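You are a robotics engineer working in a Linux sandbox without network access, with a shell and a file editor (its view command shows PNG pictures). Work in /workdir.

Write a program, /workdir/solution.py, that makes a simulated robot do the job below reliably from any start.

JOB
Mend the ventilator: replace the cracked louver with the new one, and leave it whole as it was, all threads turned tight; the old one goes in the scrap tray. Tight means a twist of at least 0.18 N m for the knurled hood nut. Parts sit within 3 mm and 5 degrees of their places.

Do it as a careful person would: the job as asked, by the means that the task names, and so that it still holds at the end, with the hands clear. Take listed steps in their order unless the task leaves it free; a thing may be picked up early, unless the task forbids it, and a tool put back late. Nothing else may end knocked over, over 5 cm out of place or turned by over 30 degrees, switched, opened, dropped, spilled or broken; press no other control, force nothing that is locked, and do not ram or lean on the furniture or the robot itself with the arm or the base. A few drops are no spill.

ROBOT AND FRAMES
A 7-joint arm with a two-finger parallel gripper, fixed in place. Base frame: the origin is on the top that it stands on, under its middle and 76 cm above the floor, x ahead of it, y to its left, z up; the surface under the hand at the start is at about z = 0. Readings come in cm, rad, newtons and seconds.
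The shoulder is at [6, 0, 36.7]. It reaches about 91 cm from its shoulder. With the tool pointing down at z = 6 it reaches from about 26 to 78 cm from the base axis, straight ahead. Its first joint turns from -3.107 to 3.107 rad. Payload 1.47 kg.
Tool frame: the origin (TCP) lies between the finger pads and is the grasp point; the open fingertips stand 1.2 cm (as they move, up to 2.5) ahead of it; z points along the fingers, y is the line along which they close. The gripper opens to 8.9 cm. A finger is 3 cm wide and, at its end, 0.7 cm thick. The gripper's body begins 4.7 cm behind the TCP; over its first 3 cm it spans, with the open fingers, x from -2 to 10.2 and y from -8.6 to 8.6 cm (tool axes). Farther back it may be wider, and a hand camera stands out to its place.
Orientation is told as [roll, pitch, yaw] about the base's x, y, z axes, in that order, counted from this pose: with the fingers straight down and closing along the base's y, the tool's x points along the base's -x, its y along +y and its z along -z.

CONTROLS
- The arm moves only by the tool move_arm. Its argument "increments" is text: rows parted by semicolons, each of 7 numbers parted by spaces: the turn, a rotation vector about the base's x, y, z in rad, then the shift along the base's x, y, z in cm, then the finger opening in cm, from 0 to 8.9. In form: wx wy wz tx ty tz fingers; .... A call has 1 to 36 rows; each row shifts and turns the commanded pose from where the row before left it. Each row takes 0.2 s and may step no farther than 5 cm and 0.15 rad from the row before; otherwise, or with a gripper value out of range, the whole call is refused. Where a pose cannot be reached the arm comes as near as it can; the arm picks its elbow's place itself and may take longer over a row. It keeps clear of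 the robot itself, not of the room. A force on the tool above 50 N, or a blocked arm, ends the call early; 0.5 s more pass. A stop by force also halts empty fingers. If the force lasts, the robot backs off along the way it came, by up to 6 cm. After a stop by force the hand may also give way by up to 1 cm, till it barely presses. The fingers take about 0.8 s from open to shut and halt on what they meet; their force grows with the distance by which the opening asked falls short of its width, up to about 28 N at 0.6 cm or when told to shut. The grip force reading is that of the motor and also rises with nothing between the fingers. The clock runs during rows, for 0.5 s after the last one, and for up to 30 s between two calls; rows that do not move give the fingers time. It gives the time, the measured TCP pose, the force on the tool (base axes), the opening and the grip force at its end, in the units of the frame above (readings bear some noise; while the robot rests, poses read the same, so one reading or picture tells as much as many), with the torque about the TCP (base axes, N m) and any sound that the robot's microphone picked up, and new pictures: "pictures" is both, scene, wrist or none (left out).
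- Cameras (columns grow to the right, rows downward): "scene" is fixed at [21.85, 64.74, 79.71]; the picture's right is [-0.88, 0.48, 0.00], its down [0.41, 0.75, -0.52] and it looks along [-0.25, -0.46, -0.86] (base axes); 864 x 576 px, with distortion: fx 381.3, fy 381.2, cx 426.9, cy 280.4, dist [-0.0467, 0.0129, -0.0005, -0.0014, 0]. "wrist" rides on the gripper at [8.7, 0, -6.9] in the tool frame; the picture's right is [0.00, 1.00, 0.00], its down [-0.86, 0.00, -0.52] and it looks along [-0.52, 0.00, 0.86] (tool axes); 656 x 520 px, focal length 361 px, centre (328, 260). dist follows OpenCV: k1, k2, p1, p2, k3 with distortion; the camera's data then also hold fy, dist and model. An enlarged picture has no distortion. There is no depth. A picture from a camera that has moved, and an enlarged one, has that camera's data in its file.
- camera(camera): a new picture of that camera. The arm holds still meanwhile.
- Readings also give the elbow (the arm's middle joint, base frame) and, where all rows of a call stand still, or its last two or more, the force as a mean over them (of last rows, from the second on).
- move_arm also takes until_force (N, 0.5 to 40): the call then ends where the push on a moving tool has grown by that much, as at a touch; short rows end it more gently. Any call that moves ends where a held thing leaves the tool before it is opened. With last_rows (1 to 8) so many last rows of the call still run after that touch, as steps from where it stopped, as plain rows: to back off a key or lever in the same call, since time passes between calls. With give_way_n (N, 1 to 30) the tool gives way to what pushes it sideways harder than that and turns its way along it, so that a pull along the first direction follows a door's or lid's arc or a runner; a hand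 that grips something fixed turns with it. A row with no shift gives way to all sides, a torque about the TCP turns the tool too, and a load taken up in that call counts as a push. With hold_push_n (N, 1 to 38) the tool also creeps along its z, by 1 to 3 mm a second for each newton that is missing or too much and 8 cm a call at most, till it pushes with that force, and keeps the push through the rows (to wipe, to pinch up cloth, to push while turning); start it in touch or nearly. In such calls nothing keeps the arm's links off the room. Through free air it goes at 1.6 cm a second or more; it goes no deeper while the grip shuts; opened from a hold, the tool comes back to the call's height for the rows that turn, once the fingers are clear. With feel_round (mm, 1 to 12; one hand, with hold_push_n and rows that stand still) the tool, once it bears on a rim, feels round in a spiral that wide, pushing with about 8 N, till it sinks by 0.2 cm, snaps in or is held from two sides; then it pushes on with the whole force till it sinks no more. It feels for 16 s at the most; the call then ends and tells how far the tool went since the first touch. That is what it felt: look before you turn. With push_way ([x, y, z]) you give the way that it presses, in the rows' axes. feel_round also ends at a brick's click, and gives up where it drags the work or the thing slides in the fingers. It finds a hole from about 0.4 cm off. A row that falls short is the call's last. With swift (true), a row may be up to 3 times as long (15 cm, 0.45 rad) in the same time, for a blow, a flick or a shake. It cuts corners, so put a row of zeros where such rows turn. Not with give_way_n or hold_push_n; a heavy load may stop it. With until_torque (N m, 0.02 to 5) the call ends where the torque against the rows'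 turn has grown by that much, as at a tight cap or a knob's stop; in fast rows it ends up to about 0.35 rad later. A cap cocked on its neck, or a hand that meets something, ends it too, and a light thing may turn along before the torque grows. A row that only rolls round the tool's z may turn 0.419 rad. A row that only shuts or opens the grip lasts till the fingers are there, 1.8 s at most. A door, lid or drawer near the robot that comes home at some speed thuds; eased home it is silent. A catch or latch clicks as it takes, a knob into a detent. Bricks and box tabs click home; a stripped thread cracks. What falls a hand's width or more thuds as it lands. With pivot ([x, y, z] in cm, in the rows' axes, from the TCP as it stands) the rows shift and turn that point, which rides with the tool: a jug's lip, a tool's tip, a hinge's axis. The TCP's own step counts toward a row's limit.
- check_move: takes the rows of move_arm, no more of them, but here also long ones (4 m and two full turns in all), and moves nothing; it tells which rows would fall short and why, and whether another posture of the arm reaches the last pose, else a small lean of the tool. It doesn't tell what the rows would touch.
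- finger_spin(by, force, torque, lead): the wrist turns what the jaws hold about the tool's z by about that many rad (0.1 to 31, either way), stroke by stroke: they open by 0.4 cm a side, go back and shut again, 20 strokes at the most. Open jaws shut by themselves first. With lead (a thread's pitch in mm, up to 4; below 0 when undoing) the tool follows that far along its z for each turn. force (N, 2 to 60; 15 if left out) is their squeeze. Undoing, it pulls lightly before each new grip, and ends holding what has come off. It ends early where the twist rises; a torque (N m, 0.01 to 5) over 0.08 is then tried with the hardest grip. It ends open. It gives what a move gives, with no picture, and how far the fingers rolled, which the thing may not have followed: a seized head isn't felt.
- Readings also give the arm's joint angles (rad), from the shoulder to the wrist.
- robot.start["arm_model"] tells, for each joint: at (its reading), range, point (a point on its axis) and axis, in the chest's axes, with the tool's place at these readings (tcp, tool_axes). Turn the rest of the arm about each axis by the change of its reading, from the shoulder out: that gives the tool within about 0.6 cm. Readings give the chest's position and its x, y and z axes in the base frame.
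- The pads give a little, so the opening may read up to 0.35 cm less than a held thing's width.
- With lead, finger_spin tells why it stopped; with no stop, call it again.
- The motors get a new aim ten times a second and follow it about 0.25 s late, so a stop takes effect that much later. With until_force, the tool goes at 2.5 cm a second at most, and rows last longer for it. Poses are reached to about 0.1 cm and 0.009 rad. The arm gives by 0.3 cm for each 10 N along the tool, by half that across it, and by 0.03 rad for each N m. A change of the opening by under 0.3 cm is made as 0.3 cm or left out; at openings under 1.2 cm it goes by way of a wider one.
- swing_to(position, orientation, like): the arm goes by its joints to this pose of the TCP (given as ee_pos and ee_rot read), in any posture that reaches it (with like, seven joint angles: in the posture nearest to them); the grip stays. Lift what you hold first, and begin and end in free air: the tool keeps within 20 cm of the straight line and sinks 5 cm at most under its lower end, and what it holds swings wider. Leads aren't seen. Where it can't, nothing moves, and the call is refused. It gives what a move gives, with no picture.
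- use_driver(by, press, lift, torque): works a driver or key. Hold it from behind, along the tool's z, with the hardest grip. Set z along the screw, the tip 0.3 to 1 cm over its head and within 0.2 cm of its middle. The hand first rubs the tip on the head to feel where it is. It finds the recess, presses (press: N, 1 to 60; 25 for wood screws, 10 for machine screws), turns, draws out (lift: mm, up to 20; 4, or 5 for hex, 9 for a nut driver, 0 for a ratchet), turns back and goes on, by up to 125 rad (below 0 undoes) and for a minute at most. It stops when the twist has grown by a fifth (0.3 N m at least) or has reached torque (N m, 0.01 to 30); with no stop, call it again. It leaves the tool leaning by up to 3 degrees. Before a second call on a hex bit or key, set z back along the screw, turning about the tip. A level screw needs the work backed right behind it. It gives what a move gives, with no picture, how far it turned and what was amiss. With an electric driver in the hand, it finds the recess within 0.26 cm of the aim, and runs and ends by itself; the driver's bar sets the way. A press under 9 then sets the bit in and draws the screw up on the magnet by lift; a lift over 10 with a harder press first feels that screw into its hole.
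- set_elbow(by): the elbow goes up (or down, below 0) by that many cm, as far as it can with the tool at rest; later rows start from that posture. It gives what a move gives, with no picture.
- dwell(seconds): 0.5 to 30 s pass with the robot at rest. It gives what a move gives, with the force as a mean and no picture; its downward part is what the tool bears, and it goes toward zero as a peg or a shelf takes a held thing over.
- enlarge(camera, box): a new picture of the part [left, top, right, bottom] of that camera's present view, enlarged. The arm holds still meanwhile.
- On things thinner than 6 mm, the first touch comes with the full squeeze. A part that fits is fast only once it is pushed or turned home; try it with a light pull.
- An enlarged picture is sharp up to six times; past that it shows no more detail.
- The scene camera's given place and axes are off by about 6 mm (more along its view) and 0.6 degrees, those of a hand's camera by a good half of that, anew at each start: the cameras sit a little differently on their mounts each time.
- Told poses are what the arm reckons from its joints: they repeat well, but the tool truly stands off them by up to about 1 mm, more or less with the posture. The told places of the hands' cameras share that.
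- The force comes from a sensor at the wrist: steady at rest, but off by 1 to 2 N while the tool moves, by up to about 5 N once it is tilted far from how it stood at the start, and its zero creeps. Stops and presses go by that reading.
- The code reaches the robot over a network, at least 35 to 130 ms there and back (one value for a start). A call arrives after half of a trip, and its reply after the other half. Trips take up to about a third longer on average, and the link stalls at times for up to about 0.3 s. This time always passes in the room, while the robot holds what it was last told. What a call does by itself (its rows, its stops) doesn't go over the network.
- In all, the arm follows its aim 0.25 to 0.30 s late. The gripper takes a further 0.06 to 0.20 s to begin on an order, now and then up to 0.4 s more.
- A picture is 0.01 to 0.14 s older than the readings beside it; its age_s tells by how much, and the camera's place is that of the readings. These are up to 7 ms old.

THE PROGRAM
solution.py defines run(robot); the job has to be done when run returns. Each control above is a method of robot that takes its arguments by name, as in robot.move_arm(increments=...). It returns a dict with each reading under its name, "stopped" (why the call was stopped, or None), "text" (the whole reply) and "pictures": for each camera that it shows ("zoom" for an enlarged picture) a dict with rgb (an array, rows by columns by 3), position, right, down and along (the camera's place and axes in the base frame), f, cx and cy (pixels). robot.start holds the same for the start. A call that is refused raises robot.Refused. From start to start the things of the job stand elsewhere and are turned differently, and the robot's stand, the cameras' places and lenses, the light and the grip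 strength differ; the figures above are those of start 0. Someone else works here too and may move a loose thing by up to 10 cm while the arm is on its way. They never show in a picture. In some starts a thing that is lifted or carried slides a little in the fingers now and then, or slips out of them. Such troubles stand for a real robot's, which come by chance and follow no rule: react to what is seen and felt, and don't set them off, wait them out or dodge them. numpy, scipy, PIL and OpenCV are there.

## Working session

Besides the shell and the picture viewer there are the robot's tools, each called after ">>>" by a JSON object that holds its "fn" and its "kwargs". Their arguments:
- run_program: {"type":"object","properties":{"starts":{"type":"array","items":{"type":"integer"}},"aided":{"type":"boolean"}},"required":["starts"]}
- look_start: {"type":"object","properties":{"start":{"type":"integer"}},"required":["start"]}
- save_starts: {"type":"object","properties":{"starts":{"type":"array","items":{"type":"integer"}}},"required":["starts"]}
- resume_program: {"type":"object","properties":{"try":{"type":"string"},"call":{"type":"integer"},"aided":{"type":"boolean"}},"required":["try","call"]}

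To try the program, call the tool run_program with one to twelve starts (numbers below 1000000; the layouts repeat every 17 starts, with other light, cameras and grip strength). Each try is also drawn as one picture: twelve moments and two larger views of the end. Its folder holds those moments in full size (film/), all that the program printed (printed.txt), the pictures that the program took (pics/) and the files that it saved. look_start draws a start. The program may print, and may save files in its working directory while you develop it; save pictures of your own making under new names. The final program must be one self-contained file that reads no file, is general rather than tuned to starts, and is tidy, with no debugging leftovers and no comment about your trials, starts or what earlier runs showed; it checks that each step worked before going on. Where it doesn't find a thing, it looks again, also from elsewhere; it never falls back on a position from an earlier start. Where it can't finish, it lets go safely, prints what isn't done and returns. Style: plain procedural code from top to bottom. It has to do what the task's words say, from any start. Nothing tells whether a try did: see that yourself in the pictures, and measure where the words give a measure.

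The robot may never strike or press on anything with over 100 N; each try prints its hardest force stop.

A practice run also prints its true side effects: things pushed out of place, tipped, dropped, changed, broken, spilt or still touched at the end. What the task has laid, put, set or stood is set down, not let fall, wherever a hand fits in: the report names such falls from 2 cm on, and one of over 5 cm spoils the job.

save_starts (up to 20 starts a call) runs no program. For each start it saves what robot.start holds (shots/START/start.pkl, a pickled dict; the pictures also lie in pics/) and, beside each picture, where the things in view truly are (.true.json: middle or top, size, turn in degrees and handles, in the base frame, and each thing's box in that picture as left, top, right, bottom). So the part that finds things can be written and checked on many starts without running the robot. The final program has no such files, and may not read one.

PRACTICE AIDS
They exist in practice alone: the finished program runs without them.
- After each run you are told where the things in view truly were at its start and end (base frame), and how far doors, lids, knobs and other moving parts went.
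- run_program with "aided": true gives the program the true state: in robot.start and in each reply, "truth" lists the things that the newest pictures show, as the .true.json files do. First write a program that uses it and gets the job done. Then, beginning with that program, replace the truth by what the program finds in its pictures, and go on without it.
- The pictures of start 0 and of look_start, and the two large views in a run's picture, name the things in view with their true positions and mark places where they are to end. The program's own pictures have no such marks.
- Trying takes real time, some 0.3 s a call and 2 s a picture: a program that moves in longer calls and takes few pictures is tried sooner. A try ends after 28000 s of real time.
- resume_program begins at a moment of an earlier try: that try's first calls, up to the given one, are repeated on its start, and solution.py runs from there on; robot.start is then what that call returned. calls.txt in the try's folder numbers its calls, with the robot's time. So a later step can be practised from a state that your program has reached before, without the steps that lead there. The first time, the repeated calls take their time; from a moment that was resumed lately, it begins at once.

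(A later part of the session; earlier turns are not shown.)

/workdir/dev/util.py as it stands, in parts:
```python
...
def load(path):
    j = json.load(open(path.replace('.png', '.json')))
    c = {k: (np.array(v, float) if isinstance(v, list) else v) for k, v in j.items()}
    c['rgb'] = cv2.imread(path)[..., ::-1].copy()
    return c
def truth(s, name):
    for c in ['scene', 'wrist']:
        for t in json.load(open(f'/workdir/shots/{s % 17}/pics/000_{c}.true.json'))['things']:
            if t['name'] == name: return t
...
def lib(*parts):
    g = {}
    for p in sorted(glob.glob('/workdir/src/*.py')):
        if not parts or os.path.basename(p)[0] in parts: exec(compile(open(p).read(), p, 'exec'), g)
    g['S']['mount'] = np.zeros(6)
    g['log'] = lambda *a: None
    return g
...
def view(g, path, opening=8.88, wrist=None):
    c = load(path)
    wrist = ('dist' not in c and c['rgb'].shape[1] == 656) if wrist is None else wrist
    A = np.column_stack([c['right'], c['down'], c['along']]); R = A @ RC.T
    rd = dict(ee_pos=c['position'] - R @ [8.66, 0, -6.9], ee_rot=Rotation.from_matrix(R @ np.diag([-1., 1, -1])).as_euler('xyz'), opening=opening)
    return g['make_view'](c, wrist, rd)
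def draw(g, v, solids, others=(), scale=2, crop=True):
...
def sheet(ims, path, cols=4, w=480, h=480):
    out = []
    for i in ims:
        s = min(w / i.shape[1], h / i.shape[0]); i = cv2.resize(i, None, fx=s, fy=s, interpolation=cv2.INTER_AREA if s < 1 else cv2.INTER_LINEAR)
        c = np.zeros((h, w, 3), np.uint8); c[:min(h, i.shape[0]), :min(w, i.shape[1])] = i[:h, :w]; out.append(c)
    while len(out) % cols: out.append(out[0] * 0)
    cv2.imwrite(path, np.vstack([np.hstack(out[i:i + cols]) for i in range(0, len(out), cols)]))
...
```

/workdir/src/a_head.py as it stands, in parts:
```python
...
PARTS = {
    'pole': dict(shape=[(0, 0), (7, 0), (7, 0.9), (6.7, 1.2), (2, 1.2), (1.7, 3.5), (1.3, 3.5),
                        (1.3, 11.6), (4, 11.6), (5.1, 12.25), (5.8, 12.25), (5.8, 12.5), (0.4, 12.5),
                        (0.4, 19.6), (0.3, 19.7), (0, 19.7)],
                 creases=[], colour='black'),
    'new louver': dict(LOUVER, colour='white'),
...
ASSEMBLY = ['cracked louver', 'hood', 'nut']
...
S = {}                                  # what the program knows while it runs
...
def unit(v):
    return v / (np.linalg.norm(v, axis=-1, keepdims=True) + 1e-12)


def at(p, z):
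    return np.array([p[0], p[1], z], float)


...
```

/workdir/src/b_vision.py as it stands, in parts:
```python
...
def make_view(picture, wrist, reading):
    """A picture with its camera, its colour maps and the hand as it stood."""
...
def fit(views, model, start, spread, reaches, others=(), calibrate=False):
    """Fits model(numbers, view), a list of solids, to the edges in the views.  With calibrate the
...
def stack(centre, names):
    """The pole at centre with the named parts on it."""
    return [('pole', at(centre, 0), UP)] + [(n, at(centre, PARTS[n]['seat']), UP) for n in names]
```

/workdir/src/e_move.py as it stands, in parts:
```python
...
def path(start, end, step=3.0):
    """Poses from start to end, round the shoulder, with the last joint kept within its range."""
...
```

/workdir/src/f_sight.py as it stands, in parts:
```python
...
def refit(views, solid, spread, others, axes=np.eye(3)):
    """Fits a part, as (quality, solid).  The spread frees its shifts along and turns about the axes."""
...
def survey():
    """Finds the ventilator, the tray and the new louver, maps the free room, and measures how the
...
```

```bash
cd /workdir; cat > /tmp/t.py <<'E'
import sys,pickle; sys.path.insert(0,'/workdir/dev')
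from util import *
np.set_printoptions(suppress=True,precision=3,linewidth=200)
g=lib(); S=g['S']; globals().update({k:v for k,v in g.items() if not k.startswith('__')})
PARTS['nut'].update(shape=[(0,0),(1,0),(1,.55),(1.6,.55),(1.66,.85),(1.66,1.9),(1.5,2.3),(0,2.3)],creases=[(1.5,2.3)])
def tilted(n,names=ASSEMBLY):
    a=unit(np.array([n[2],n[3],1.])); f=np.array([n[0],n[1],n[4]])-a*18
    return [('pole',f,a)]+[(m,f+a*PARTS[m]['seat'],a) for m in names]
def go(s,vs):
    S['mount']=np.zeros(6); c=at(truth(s,'cover pole')['centre'],0)
    x,q=fit(vs,lambda n,v:stack(n,ASSEMBLY),[*c[:2],0,0,0,0,0,0],[2,2,.3,.3,.3,.006,.006,.006],[10,6,3,2,2,2,2],calibrate=True)
    print(s,'true',c[:2],x,round(q,2))
    print('    per view',[ (fit([v],lambda n,v:stack(n,ASSEMBLY),x[:2],[1,1],[3,2,2])[0]-x[:2]).round(2).tolist() for v in vs])
    y,q=fit(vs,lambda n,v:tilted(n),[*x[:2],0,0,18,*x[2:]],[2,2,.01,.01,.2,.3,.3,.3,.006,.006,.006],[6,3,2,2,2],calibrate=True)
    print('    tilt',y,round(q,2))
    print('    per view',[ (fit([v],lambda n,v:tilted([*n,*y[2:5]]),y[:2],[1,1],[3,2,2])[0]-y[:2]).round(2).tolist() for v in vs])
for s in [3,0,1,11]:
    rs=pickle.load(open(f'/workdir/runs/014_start{s}/survey.pkl','rb')); go(s,[make_view(r['pictures']['wrist'],True,r) for r in rs])
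go(3,[view(g,f,8.88 if k<6 else 5) for k,f in enumerate(sorted(glob.glob(f'/workdir/runs/015_start3/pics/*_wrist.png'))[1:8])])
E
python3 /tmp/t.py
```

```text
3 true [45.  25.2] [45.184 25.187 -0.475  0.144 -0.928 -0.001 -0.001 -0.002] 0.84
    per view [[-0.0, -0.01], [0.02, 0.0], [0.02, -0.06], [0.03, -0.02], [-0.02, 0.04], [-0.07, 0.1]]
    tilt [45.17  25.212 -0.003  0.005 17.976 -0.466  0.279 -0.809  0.003 -0.001 -0.002] 0.85
    per view [[0.01, -0.03], [0.02, -0.02], [0.02, -0.06], [0.04, -0.02], [-0.06, 0.09], [-0.03, 0.04]]
0 true [54.7 26.6] [54.714 26.516 -0.149  0.175 -0.023 -0.004 -0.004  0.   ] 0.94
    per view [[-0.0, -0.02], [0.03, -0.01], [0.01, -0.01], [0.01, -0.01], [-0.01, 0.01], [-0.02, 0.02]]
    tilt [54.716 26.533  0.     0.003 18.033 -0.145  0.212 -0.048 -0.003 -0.004  0.   ] 0.94
    per view [[-0.0, -0.02], [0.03, -0.01], [0.01, -0.01], [0.01, -0.01], [-0.02, 0.02], [-0.01, 0.01]]
1 true [ 33.8 -35.3] [ 33.667 -35.335   0.281   0.001   0.099   0.003  -0.004  -0.007] 0.9
    per view [[-0.03, -0.0], [0.01, -0.02], [-0.01, -0.02], [-0.01, -0.0], [0.0, 0.01], [0.01, 0.01]]
    tilt [ 33.667 -35.33    0.      0.001  18.024   0.283   0.016   0.086   0.003  -0.004  -0.007] 0.9
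    per view [[-0.03, -0.0], [0.01, -0.02], [-0.01, -0.02], [-0.0, -0.0], [-0.0, 0.01], [0.01, 0.02]]
11 true [53.2 16.3] [53.197 16.385  0.231 -0.176  0.209  0.008  0.004 -0.001] 0.93
    per view [[-0.01, -0.03], [0.02, 0.01], [0.0, -0.01], [-0.01, -0.01], [0.0, 0.0], [-0.01, 0.02]]
    tilt [53.199 16.388  0.     0.001 18.014  0.227 -0.172  0.197  0.008  0.004 -0.001] 0.93
    per view [[-0.0, -0.02], [0.02, 0.01], [0.0, -0.01], [-0.01, -0.01], [0.0, 0.0], [-0.01, 0.02]]
3 true [45.  25.2] [45.174 25.201 -0.558  0.103 -0.98  -0.003  0.001 -0.001] 0.78
    per view [[0.02, -0.04], [0.03, -0.04], [0.04, -0.07], [0.04, -0.02], [0.0, 0.05], [-0.13, 0.14], [-0.05, 0.01]]
    tilt [45.19  25.19   0.003 -0.002 18.029 -0.587  0.092 -1.019 -0.004  0.002 -0.002] 0.77
    per view [[0.02, -0.03], [0.03, -0.03], [0.03, -0.07], [0.03, -0.02], [0.01, 0.05], [-0.14, 0.15], [-0.05, 0.0]]
```

```bash
cd /workdir; cat > /tmp/t2.py <<'E'
exec(open('/tmp/t.py').read().split('for s in [3')[0])
vs=[view(g,f,8.88 if k<6 else 5) for k,f in enumerate(sorted(glob.glob(f'/workdir/runs/015_start3/pics/*_wrist.png'))[1:9])]
x=np.array([45.174,25.201,-0.558,0.103,-0.98,-0.003,0.001,-0.001]); S['mount']=x[2:]
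for v in vs:
    st=stack(x,ASSEMBLY); o=[]
    for k in (0,2,3):
        q,so=refit([v],st[k],[1,1,0],st[:k]+st[k+1:]); q2,s2=refit([v],st[k],[1,1,1],st[:k]+st[k+1:])
        o.append('%s %.2f %s  %.2f %s'%(st[k][0][:4],q,(so[1]-st[k][1])[:2].round(2),q2,(s2[1]-st[k][1]).round(2)))
    print(v['tcp'].round(1),v['tool'][:2,0].round(1),' | '.join(o))
sheet([draw(g,v,stack(x,ASSEMBLY),scale=3) for v in vs[4:6]],'/tmp/m.png',2,700,860)
E
python3 /tmp/t2.py; for s in 0 1 3 16; do cat shots/$s/pics/000_wrist.json | tr -d ' \n' | grep -o '"f".*'; done
```

```text
"f":361.0,"cx":328.0,"cy":260.0,"age_s":0.051}
"f":361.0,"cx":328.0,"cy":260.0,"age_s":0.048}
"f":361.0,"cx":328.0,"cy":260.0,"age_s":0.023}
"f":361.0,"cx":328.0,"cy":260.0,"age_s":0.045}Traceback (most recent call last):
  File "/tmp/t2.py", line 7, in <module>
    q,so=refit([v],st[k],[1,1,0],st[:k]+st[k+1:]); q2,s2=refit([v],st[k],[1,1,1],st[:k]+st[k+1:])
         ~~~~~^^^^^^^^^^^^^^^^^^^^^^^^^^^^^^^^^^^
  File "/workdir/src/f_sight.py", line 36, in refit
    numbers, quality = fit(views, model, 0.0 * free, np.array(spread)[free], [8, 5, 3, 2, 2], others)
                       ~~~^^^^^^^^^^^^^^^^^^^^^^^^^^^^^^^^^^^^^^^^^^^^^^^^^^^^^^^^^^^^^^^^^^^^^^^^^^^
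  File "/workdir/src/b_vision.py", line 193, in fit
    for k, points, normals, pixels in model_edges(view, model(numbers, view), others, reach + 4):
                                                        ~~~~~^^^^^^^^^^^^^^^
  File "/workdir/src/f_sight.py", line 34, in model
    return [posed(solid[0], middle_of(solid) + axes @ change[:3], turn_by(axes @ change[3:]) @ solid[2])]
                            ~~~~~~~~~^^^^^^^
  File "/workdir/src/f_sight.py", line 14, in middle_of
    return solid[1] + solid[2] * PARTS[solid[0]]['waist']
                                 ~~~~~~~~~~~~~~~^^^^^^^^^
KeyError: 'waist'
```

View /tmp/m.png

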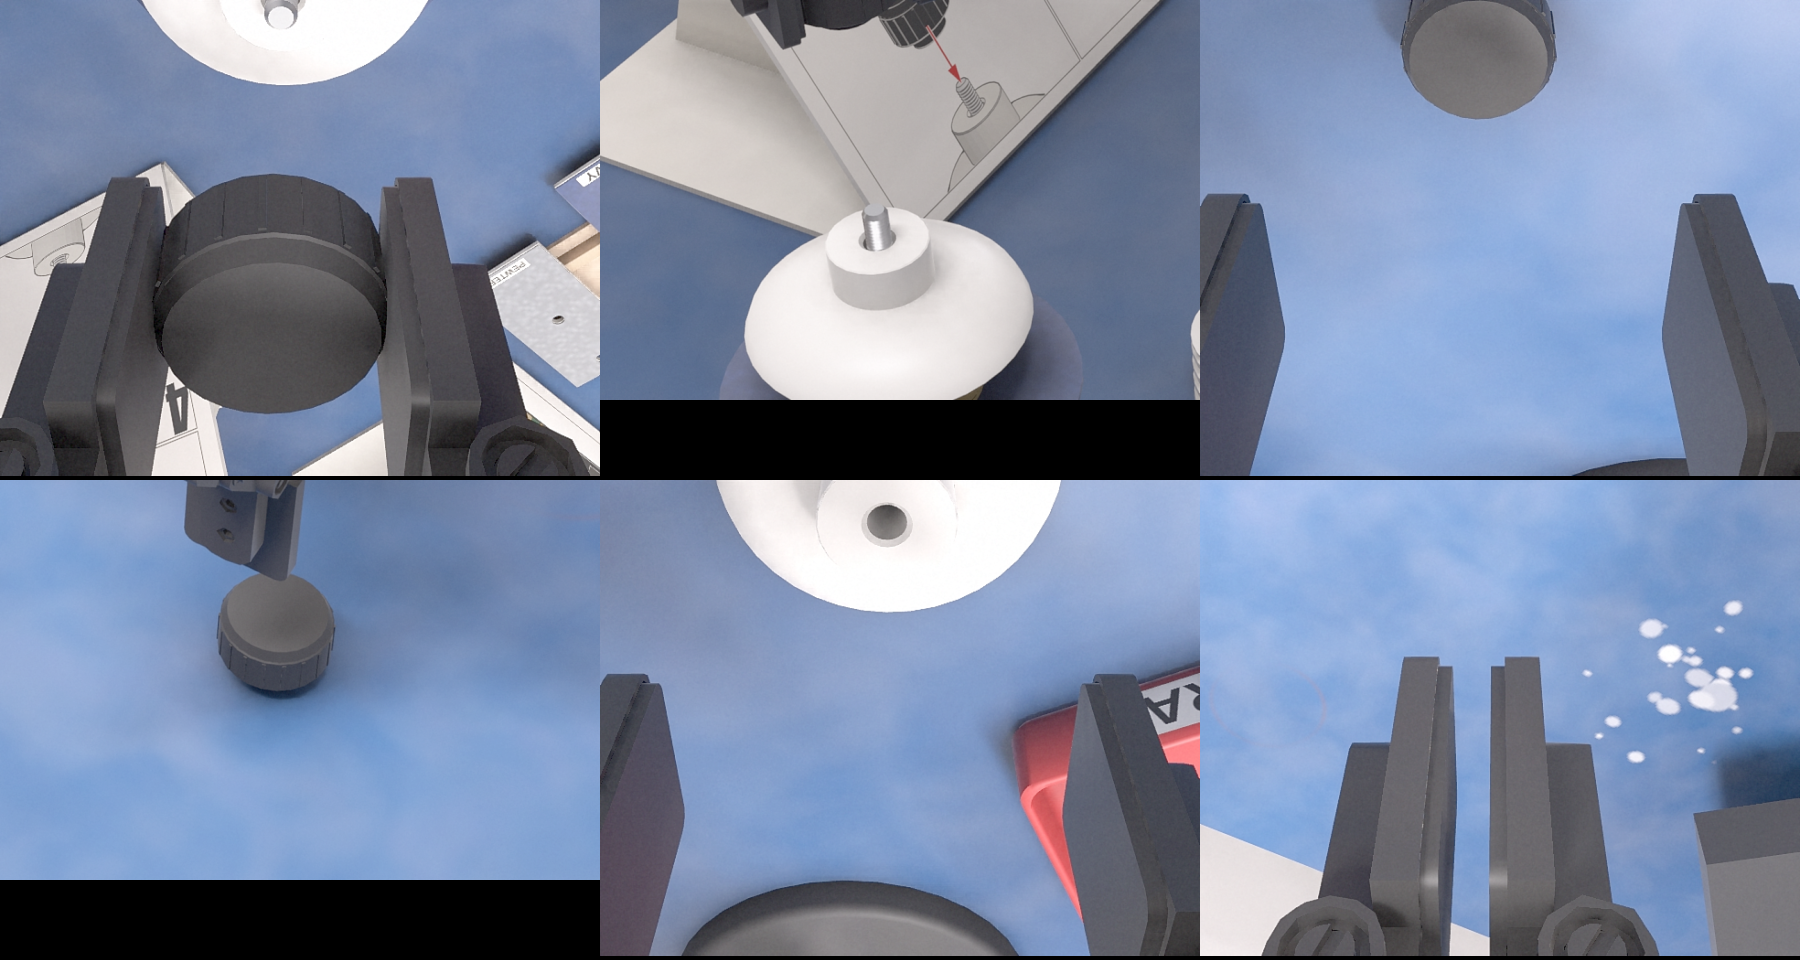

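```bash
cd /workdir; sed -i "2i PARTS['pole']['waist']=0" /tmp/t2.py; python3 /tmp/t2.py; python3 - <<'E'
import pickle,numpy as np
for s in (3,0):
  for r in pickle.load(open(f'/workdir/runs/014_start{s}/survey.pkl','rb')): print(s,r['joint angles'],r['ee_rot'],r['pictures']['wrist'].get('age_s'))
E
```

```text
[46.6 31.3 45.9] [-1.   0.2] pole 0.82 [ 0.08 -0.06]  0.85 [ 0.11 -0.08 -0.53] | hood 0.97 [ 0.05 -0.08]  1.00 [-0.03  0.04  0.43] | nut 1.00 [-0.   -0.01]  1.00 [-0.06  0.04  0.22]
[39.3 26.9 45.9] [0.1 1. ] pole 0.84 [ 0.05 -0.08]  0.89 [ 0.11 -0.15 -0.23] | hood 1.00 [ 0.07 -0.09]  1.00 [-0.01  0.05  0.42] | nut 1.00 [0.01 0.  ]  1.00 [-0.03  0.1   0.29]
[44.  19.6 45.9] [ 1.  -0.3] pole 0.85 [ 0.01 -0.11]  0.88 [ 0.   -0.1  -0.27] | hood 0.94 [ 0.03 -0.03]  0.92 [ 0.1  -0.14  0.43] | nut 1.00 [ 0.05 -0.04]  1.00 [ 0.04 -0.03 -0.04]
[51.1 24.6 45.9] [-0.2 -1. ] pole 0.84 [ 0.04 -0.01]  0.88 [ 0.03 -0.   -0.18] | hood 0.97 [-0.  0.]  0.96 [ 0.07 -0.09  0.41] | nut 1.00 [ 0.02 -0.01]  1.00 [ 0.07 -0.1   0.33]
[45.3 25.2 26. ] [ 0.5 -0.8] pole 0.90 [-0.03  0.07]  0.91 [-0.03  0.07 -0.05] | hood 0.80 [-0.    0.06]  0.79 [0.02 0.04 0.09] | nut 0.90 [0.02 0.04]  0.92 [0.03 0.02 0.03]
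[45.3 25.2 26. ] [-0.5  0.8] pole 0.73 [-0.04  0.04]  0.75 [-0.04  0.05  0.  ] | hood 0.84 [-0.14  0.14]  0.89 [-0.15  0.17  0.13] | nut 0.84 [-0.17  0.19]  0.85 [-0.22  0.26  0.13]
[45.  25.5 25.5] [-0.2 -1. ] pole 0.82 [-0.04  0.06]  0.82 [-0.04  0.06 -0.01] | hood 0.77 [-0.07  0.02]  0.83 [-0.05 -0.01  0.1 ] | nut 0.75 [-0.05 -0.01]  0.72 [-0.07 -0.1   0.11]
[45.1 25.2 21.5] [-0.2 -1. ] pole 0.83 [-0.07  0.08]  0.83 [-0.07  0.08  0.02] | hood 0.71 [-0.07  0.05]  0.76 [-0.06  0.01  0.12] | nut 0.54 [-0.13  0.31]  0.68 [-0.07  0.1   0.2 ]
3 [0.627, 0.129, 0.035, 1.504, -0.007, 1.508, -2.293] [-0.002, -0.002, -0.186] 0.018
3 [0.599, -0.173, 0.073, 1.847, 0.012, 1.466, -0.78] [-0.001, 0.0, -1.693] 0.037
3 [0.375, -0.173, 0.089, 1.847, 0.017, 1.466, 0.752] [-0.003, 0.0, 2.852] 0.033
3 [0.372, 0.131, 0.141, 1.503, -0.016, 1.513, 2.309] [0.005, 0.0, 1.346] 0.033
3 [0.387, 0.019, 0.195, 2.1, -0.007, 1.026, 1.58] [0.004, 0.003, 2.147] 0.038
3 [0.347, 0.016, 0.234, 2.105, -0.005, 1.018, -1.567] [0.002, 0.0, -0.991] 0.039
0 [0.48, 0.464, 0.182, 1.044, -0.079, 1.637, -2.26] [0.005, 0.0, -0.245] 0.024
0 [0.553, 0.099, 0.065, 1.541, -0.005, 1.501, -0.766] [0.0, 0.002, -1.756] 0.048
0 [0.499, 0.099, -0.058, 1.541, 0.003, 1.499, 0.766] [0.002, 0.004, 2.817] 0.029
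0 [0.621, 0.478, -0.255, 1.03, 0.113, 1.648, 2.243] [-0.002, 0.002, 1.303] 0.044
0 [0.642, 0.271, -0.129, 1.782, 0.045, 1.089, 1.538] [-0.002, -0.007, 2.1] 0.043
0 [0.318, 0.278, 0.237, 1.777, -0.072, 1.096, -1.524] [0.0, 0.002, -1.039] 0.023
```

```bash
cd /workdir; wc -l src/*.py dev/*.py; cat src/a_head.py src/b_vision.py
```

```text
  130 src/a_head.py
  234 src/b_vision.py
  106 src/c_find.py
  139 src/d_room.py
  131 src/e_move.py
  268 src/f_sight.py
  398 src/g_job.py
  147 dev/aided.py
  141 dev/aided_lib.py
   13 dev/at.py
  106 dev/base.py
    4 dev/build.py
   22 dev/log.py
   11 dev/mont.py
   34 dev/t_room.py
   39 dev/t_shape.py
   29 dev/t_shape2.py
   60 dev/util.py
   69 dev/x_nut.py
   37 dev/x_nut2.py
   20 dev/x_survey.py
 2138 total
"""Mend the ventilator: nut and hood off, cracked louver into the scrap tray, new louver on,
hood on, nut on and tight.  Lengths are in cm, angles in rad, all in the base frame."""
import cv2
import numpy as np
from scipy import ndimage
from scipy.spatial import cKDTree
from scipy.spatial.transform import Rotation

UP = np.array([0.0, 0.0, 1.0])
DOWN = np.diag([-1.0, 1.0, -1.0])       # the tool's axes at yaw 0
SHOULDER = np.array([6.0, 0.0, 36.7])

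# The parts are solids of revolution.  "shape" is the (radius, height) profile from the foot up,
# "creases" are circles that show as edges inside the outline, "width" is what the fingers grip
# and "grip" is the height of the TCP over the part's foot when they do.
LOUVER = dict(shape=[(0, 0), (2.7, 0), (2.7, 3.4), (0, 3.4)],
              creases=[(2.7, 3.4), (0.52, 3.36), (2.7, 0), (0.52, 0.04)],
              width=5.4, grip=2.95, waist=1.7, seat=12.5)
PARTS = {
    'pole': dict(shape=[(0, 0), (7, 0), (7, 0.9), (6.7, 1.2), (2, 1.2), (1.7, 3.5), (1.3, 3.5),
                        (1.3, 11.6), (4, 11.6), (5.1, 12.25), (5.8, 12.25), (5.8, 12.5), (0.4, 12.5),
                        (0.4, 19.6), (0.3, 19.7), (0, 19.7)],
                 creases=[], colour='black'),
    'new louver': dict(LOUVER, colour='white'),
    'cracked louver': dict(LOUVER, colour='ochre'),
    'hood': dict(shape=[(0, 0), (4.5, 0), (4.32, 0.55), (3.2, 1.4), (1.6, 1.8), (1.6, 3.2), (0, 3.2)],
                 creases=[(1.6, 3.2), (0.52, 3.16)], colour='white',
                 width=3.2, grip=4.35, waist=2.5, seat=15.3),
    'nut': dict(shape=[(0, 0), (1, 0), (1, 0.6), (1.68, 0.6), (1.68, 2), (1.5, 2.35), (0, 2.35)],
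                creases=[(1.5, 2.35)], colour='black', width=3.35, grip=2.8, waist=1.35, seat=18.5),
}
ASSEMBLY = ['cracked louver', 'hood', 'nut']
PLATE = 12.5
ROD_TOP = 19.7
NUT_LOOSE = 19.2                        # the nut's foot where it rests on the start of the thread
LEAD = 0.125 / (2 * np.pi)              # the thread's rise for each rad
SWING = 2.3                             # the last joint turns from -SWING to SWING in a stroke
TIGHT = 0.35                            # N m; well over the 0.18 asked
PITCHES = (-0.45, 0.9)                  # how far the tool can lean near the table, camera down and up

S = {}                                  # what the program knows while it runs


# ---------------------------------------------------------------- geometry

def wrap(angle):
    return (angle + np.pi) % (2 * np.pi) - np.pi


def unit(v):
    return v / (np.linalg.norm(v, axis=-1, keepdims=True) + 1e-12)


def at(p, z):
    return np.array([p[0], p[1], z], float)


def apart(p, q):
    return float(np.hypot(p[0] - q[0], p[1] - q[1]))


def heading(angle):
    return np.array([np.cos(angle), np.sin(angle), 0.0])


def bearing(p, origin=SHOULDER):
    return np.arctan2(p[1] - origin[1], p[0] - origin[0])


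def turn_by(vector):
    return Rotation.from_rotvec(vector).as_matrix()


def turn_between(a, b):
    return Rotation.from_matrix(b @ a.T).as_rotvec()


def upright(yaw):
    return turn_by(UP * yaw) @ DOWN


def yaw_of(axes):
    return np.arctan2(-axes[0, 1], axes[1, 1])


def twist_of(position, axes):
    """About where the arm's last joint stands in this pose."""
    return wrap(np.pi + bearing(position) - yaw_of(axes))


def twisted(position, twist, pitch=0.0):
    """The tool's axes with the last joint at about this twist; a pitch raises the camera."""
    return upright(np.pi + bearing(position) - twist) @ turn_by([0.0, pitch, 0.0])


def frame(axis):
    """Axes whose z is the given direction."""
    x = unit(np.cross([0.0, 1.0, 0.0] if abs(axis[2]) > 0.75 else UP, axis))
    return np.column_stack([x, np.cross(axis, x), axis])


def lean(axis):
    return float(np.arccos(np.clip(axis[2], -1, 1)))


def height(name):
    return PARTS[name]['shape'][-1][1]


def radius(name):
    return max(r for r, _ in PARTS[name]['shape'])


def tip_reach(opening):
    """How far the fingertips stand ahead of the TCP."""
    return np.sqrt(5.5 ** 2 - (opening / 2 - 0.9) ** 2) - 3.0


def inside(points, solid, margin=0.0):
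    """Which points lie in a solid, given as (name, foot, axis), grown by the margin."""
    name, foot, axis = solid
    r, z = np.array(PARTS[name]['shape'][1:-1], float).T
    d = points - foot
    h = d @ axis
    across = np.sqrt(np.maximum((d * d).sum(-1) - h * h, 0))
    z = z + 1e-6 * np.arange(len(z))
    limit = np.max([np.interp(h + s, z, r) for s in np.linspace(-1, 1, 5) * max(margin, 0)], 0)
    return (h > -margin) & (h < z[-1] + margin) & (across < limit + margin)


# ---------------------------------------------------------------- pictures

def make_view(picture, wrist, reading):
    """A picture with its camera, its colour maps and the hand as it stood."""
    rgb = cv2.GaussianBlur(np.asarray(picture['rgb'], np.float32), (0, 0), 0.8)
    red, green, blue = cv2.split(cv2.GaussianBlur(rgb, (0, 0), 0.8))
    blueness = (blue - red) / (blue + red + 20)
    warmth = (red - green) / (red + green + 20)
    value = np.maximum(np.maximum(red, green), blue)

    def ramp(x, low, high):
        return np.clip((x - low) / (high - low), 0, 1)

    grey = ramp(np.abs(blueness), 0.2, 0.1)
    colours = {
        'table': ramp(blueness, 0.12, 0.22) * ramp(warmth, 0.0, -0.02) * ramp(blue - red, 14, 26),
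        'white': ramp(np.abs(blueness), 0.14, 0.05) * ramp(value, 90, 190),
        'black': np.maximum(grey, ramp(value, 50, 30)) * ramp(value, 150, 100),
        'red': ramp(warmth, 0.1, 0.2) * ramp(green - blue, 30, 15),
        'ochre': ramp((green - blue) / (green + blue + 20), 0.04, 0.12) * ramp(warmth, 0.22, 0.16),
    }
    return dict(rgb=rgb, colours=colours, wrist=wrist, position=np.array(picture['position'], float),
                axes=np.column_stack([picture[k] for k in ('right', 'down', 'along')]).astype(float),
                f=np.array([picture['f'], picture.get('fy', picture['f'])], float),
                centre=np.array([picture['cx'], picture['cy']], float), dist=picture.get('dist'),
                tcp=np.array(reading['ee_pos'], float), opening=reading['opening'],
                held=held_solid() if wrist and S.get('held') else None,
                tool=Rotation.from_euler('xyz', reading['ee_rot']).as_matrix() @ DOWN)


def eye(view, mount=None):
    """Place and axes of the camera, with the hand camera's mount error taken out."""
    if not view['wrist']:
        return view['position'], view['axes']
    mount = S['mount'] if mount is None else mount
    return view['position'] + view['axes'] @ mount[:3], view['axes'] @ turn_by(mount[3:])


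def project(view, points, mount=None):
    position, axes = eye(view, mount)
    d = (points - position) @ axes
    xy = d[..., :2] / np.maximum(d[..., 2:], 1e-3)
    xy = np.clip(xy, -3, 3)
    if view['dist'] is not None:
        k1, k2, p1, p2, k3 = view['dist']
        x, y = xy[..., 0], xy[..., 1]
        q = np.minimum(x * x + y * y, 2.5)
        s = 1 + q * (k1 + q * (k2 + q * k3))
        xy = np.stack([x * s + 2 * p1 * x * y + p2 * (q + 2 * x * x),
                       y * s + 2 * p2 * x * y + p1 * (q + 2 * y * y)], -1)
    return xy * view['f'] + view['centre'] - 0.5


def sample(image, pixels):
    shape = pixels.shape[:-1]
    flat = pixels.reshape(-1, 2).astype(np.float32)
    flat = np.concatenate([flat, np.zeros((-len(flat) % 1024, 2), np.float32)]).reshape(-1, 1024, 2)
    values = cv2.remap(image, flat[..., 0], flat[..., 1], cv2.INTER_LINEAR)
    return values.reshape(-1, *image.shape[2:])[:int(np.prod(shape))].reshape(shape + image.shape[2:])


def in_picture(view, pixels, border=2):
    size = np.array(view['rgb'].shape[1::-1])
    return np.all((pixels > border) & (pixels < size - 1 - border), -1)


def in_fingers(view, points):
    x, y, z = np.moveaxis((points - view['tcp']) @ view['tool'], -1, 0)
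    back = tip_reach(view['opening']) + 0.15 - z
    out = np.abs(y) - view['opening'] / 2
    return (back > 0) & (back < 8) & (np.abs(x) < 1.7) & (out > -0.08) \
        & (out < 0.95 + np.clip(back - 0.8, 0, 3.5))


def visible(view, points, solids):
    """Which points the camera sees past the solids and the fingers."""
    position = eye(view)[0]
    way = unit(position - points)[:, None]
    seen = in_picture(view, project(view, points), 4)
    for solid in solids:
        middle = solid[1] + solid[2] * height(solid[0]) / 2
        size = np.hypot(radius(solid[0]), height(solid[0]) / 2)
        steps = ((middle - points) * way[:, 0]).sum(-1)[:, None] + np.arange(-size, size, 0.2)
        hits = inside(points[:, None] + way * steps[..., None], solid, -0.04)
        seen &= ~(hits & (steps > 0.15)).any(1)
    if view['wrist']:
        steps = np.arange(4, 16, 0.2)[:, None]
        near = np.linalg.norm(position - points, axis=1)[:, None] > steps.T
        seen &= ~(in_fingers(view, position - way * steps) & near).any(1)
    return seen


def edges_of(view, solid, others):
    """Visible edge points of a solid in its own axes, with their normals in the picture
    and a flag for those on the outline."""
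    name, foot, axis = solid
    axes = frame(axis)
    camera = (eye(view)[0] - foot) @ axes
    shape = np.array(PARTS[name]['shape'], float)
    slopes = np.diff(shape, axis=0)
    normals = unit(np.column_stack([slopes[:, 1], -slopes[:, 0]]))
    points, tangents, outline = [], [], []

    def circle(r, z):
        a = np.linspace(0, 2 * np.pi, int(24 + 12 * r), endpoint=False)
        out = np.column_stack([np.cos(a), np.sin(a), 0 * a])
        return out, out * r + UP * z

    def facing(normal, out, p):
        return ((out * normal[0] + UP * normal[1]) * (camera - p)).sum(1) > 0

    def add(p, tangent, flag):
        points.append(p)
        tangents.append(tangent)
        outline.append(np.full(len(p), flag))

    for i in range(1, len(shape) - 1):
        if slopes[i - 1, 0] * slopes[i, 1] > slopes[i - 1, 1] * slopes[i, 0]:
            out, p = circle(*shape[i])
            before, after = facing(normals[i - 1], out, p), facing(normals[i], out, p)
            add(p[before != after], np.cross(UP, out[before != after]), True)
            if tuple(shape[i]) in PARTS[name]['creases']:
                add(p[before & after], np.cross(UP, out[before & after]), False)
    for r, z in PARTS[name]['creases']:
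        if r < 1 and (camera[2] - z) * (z - height(name) / 2) > 0:
            out, p = circle(r, z)
            add(p, np.cross(UP, out), False)
    for (r, z), slope, normal in zip(shape, slopes, normals):
        cosine = (r - (camera[2] - z) * normal[1] / max(normal[0], 1e-6)) / np.hypot(*camera[:2])
        if abs(cosine) < 1 and slope[1] > 0.5:
            for side in (-1, 1):
                out = heading(np.arctan2(camera[1], camera[0]) + side * np.arccos(cosine))
                along = out * slope[0] + UP * slope[1]
                t = np.linspace(0.1, 0.9, int(2 + 2.5 * slope[1]))[:, None]
                add(out * r + UP * z + t * along, unit(along) + 0 * t, True)
    points, tangents, outline = map(np.concatenate, (points, tangents, outline))
    world = foot + points @ axes.T
    keep = visible(view, world, [solid] + others)
    world = world[keep]
    step = unit(project(view, world + 0.01 * tangents[keep] @ axes.T) - project(view, world))
    return points[keep], step[:, ::-1] * [1, -1], outline[keep]


def contrast(view, pixels, normals, offsets):
    """Strength of the colour step across each edge point, at offsets along its normal."""
    line = pixels[:, None] + normals[:, None] * offsets[:, None]
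    step = sample(view['rgb'], line + normals[:, None]) - sample(view['rgb'], line - normals[:, None])
    return np.linalg.norm(step, axis=-1) * in_picture(view, line)


def nearest_edges(view, pixels, normals, reach):
    """Offset of the picture's edge from each point, and how far it can be trusted."""
    offsets = np.linspace(-reach - 1, reach + 1, 41)
    strength = contrast(view, pixels, normals, offsets)
    peaks = (strength[:, 1:-1] >= strength[:, :-2]) & (strength[:, 1:-1] > strength[:, 2:])
    merit = peaks * np.sqrt(strength[:, 1:-1]) * np.exp(-(offsets[1:-1] / (reach + 1)) ** 2)
    best = merit.argmax(1) + 1
    rows = np.arange(len(best))
    left, peak, right = (strength[rows, best + k] for k in (-1, 0, 1))
    shift = np.clip(0.5 * (left - right) / np.minimum(left + right - 2 * peak, -1e-6), -1, 1)
    trust = peaks[rows, best - 1] * np.clip((peak - 4) / 16, 0, 1)
    return offsets[best] + shift * (offsets[1] - offsets[0]), trust


def model_edges(view, solids, others, gap):
    """Edge points of each solid; creases within gap pixels of an outline are left out."""
    edges = [edges_of(view, s, solids[:k] + solids[k + 1:] + list(others)) for k, s in enumerate(solids)]
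    pixels = [project(view, s[1] + e[0] @ frame(s[2]).T) for s, e in zip(solids, edges)]
    outline = np.concatenate([p[e[2]] for p, e in zip(pixels, edges)] + [np.full((1, 2), -1e3)])
    tree = cKDTree(outline)
    keep = [e[2] | (tree.query(p)[0] > gap) for p, e in zip(pixels, edges)]
    return [(k, e[0][m], e[1][m], p[m]) for k, (e, p, m) in enumerate(zip(edges, pixels, keep)) if m.any()]


def fit(views, model, start, spread, reaches, others=(), calibrate=False):
    """Fits model(numbers, view), a list of solids, to the edges in the views.  With calibrate the
    last six numbers are the camera's mount error.  Gives the numbers and the share of the edges
    that were found in place."""
    start, spread = np.array(start, float), np.array(spread, float)
    numbers = start.copy()

    def errors(x):
        rows = []
        for view, k, points, normals, target in matches:
            _, foot, axis = model(x, view)[k]
            pixels = project(view, foot + points @ frame(axis).T, x[-6:] if calibrate else None)
            rows.append(((pixels - target) * normals).sum(1))
        return np.concatenate(rows)

    for reach in reaches:
        matches, trust = [], []
        for view in views:
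            for k, points, normals, pixels in model_edges(view, model(numbers, view), others, reach + 4):
                offset, weight = nearest_edges(view, pixels, normals, reach)
                matches.append((view, k, points, normals, pixels + normals * offset[:, None]))
                trust.append(weight)
        if sum(map(len, trust)) < 15:
            return numbers, 0.0
        trust = np.concatenate(trust)
        error = errors(numbers)
        slope = np.column_stack([(errors(numbers + d) - error) / 0.01 for d in np.diag(0.01 * spread)])
        step = np.zeros(len(numbers))
        for scale in np.array([2, 1, 0.5, 0.25, 0.25, 0.25]) * reach:
            weight = trust / (1 + ((error + slope @ step) / scale) ** 2) ** 2
            step = -np.linalg.solve((slope.T * weight) @ slope + np.eye(len(step)),
                                    (slope.T * weight) @ error + (numbers - start) / spread)
        numbers = numbers + step * spread
        if calibrate:
            S['mount'] = numbers[-6:]
    return numbers, float(np.mean(trust * (np.abs(errors(numbers)) < 0.4 * reaches[-1] + 0.3)))


def best_shift(views, solids, span, others=()):
    """The level shift of the solids, up to span, that lays their edges best on the pictures',
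    and how well it does."""
    line = np.linspace(-span, span, 2 * int(span / 0.15) + 1)
    shifts = np.stack(np.meshgrid(line, line, [0.0]), -1).reshape(-1, 3)
    score, count = np.zeros(len(shifts)), 10
    for view in views:
        for k, points, normals, _ in model_edges(view, solids, others, 5):
            pixels = project(view, solids[k][1] + points[::2] @ frame(solids[k][2]).T + shifts[:, None])
            across = 1.5 * normals[::2]
            step = sample(view['rgb'], pixels + across) - sample(view['rgb'], pixels - across)
            step = np.linalg.norm(step, axis=-1) * in_picture(view, pixels)
            score += (step / (step + 30)).sum(1)
            count += step.shape[1]
    return shifts[score.argmax()], score.max() / count


def stack(centre, names):
    """The pole at centre with the named parts on it."""
    return [('pole', at(centre, 0), UP)] + [(n, at(centre, PARTS[n]['seat']), UP) for n in names]
```

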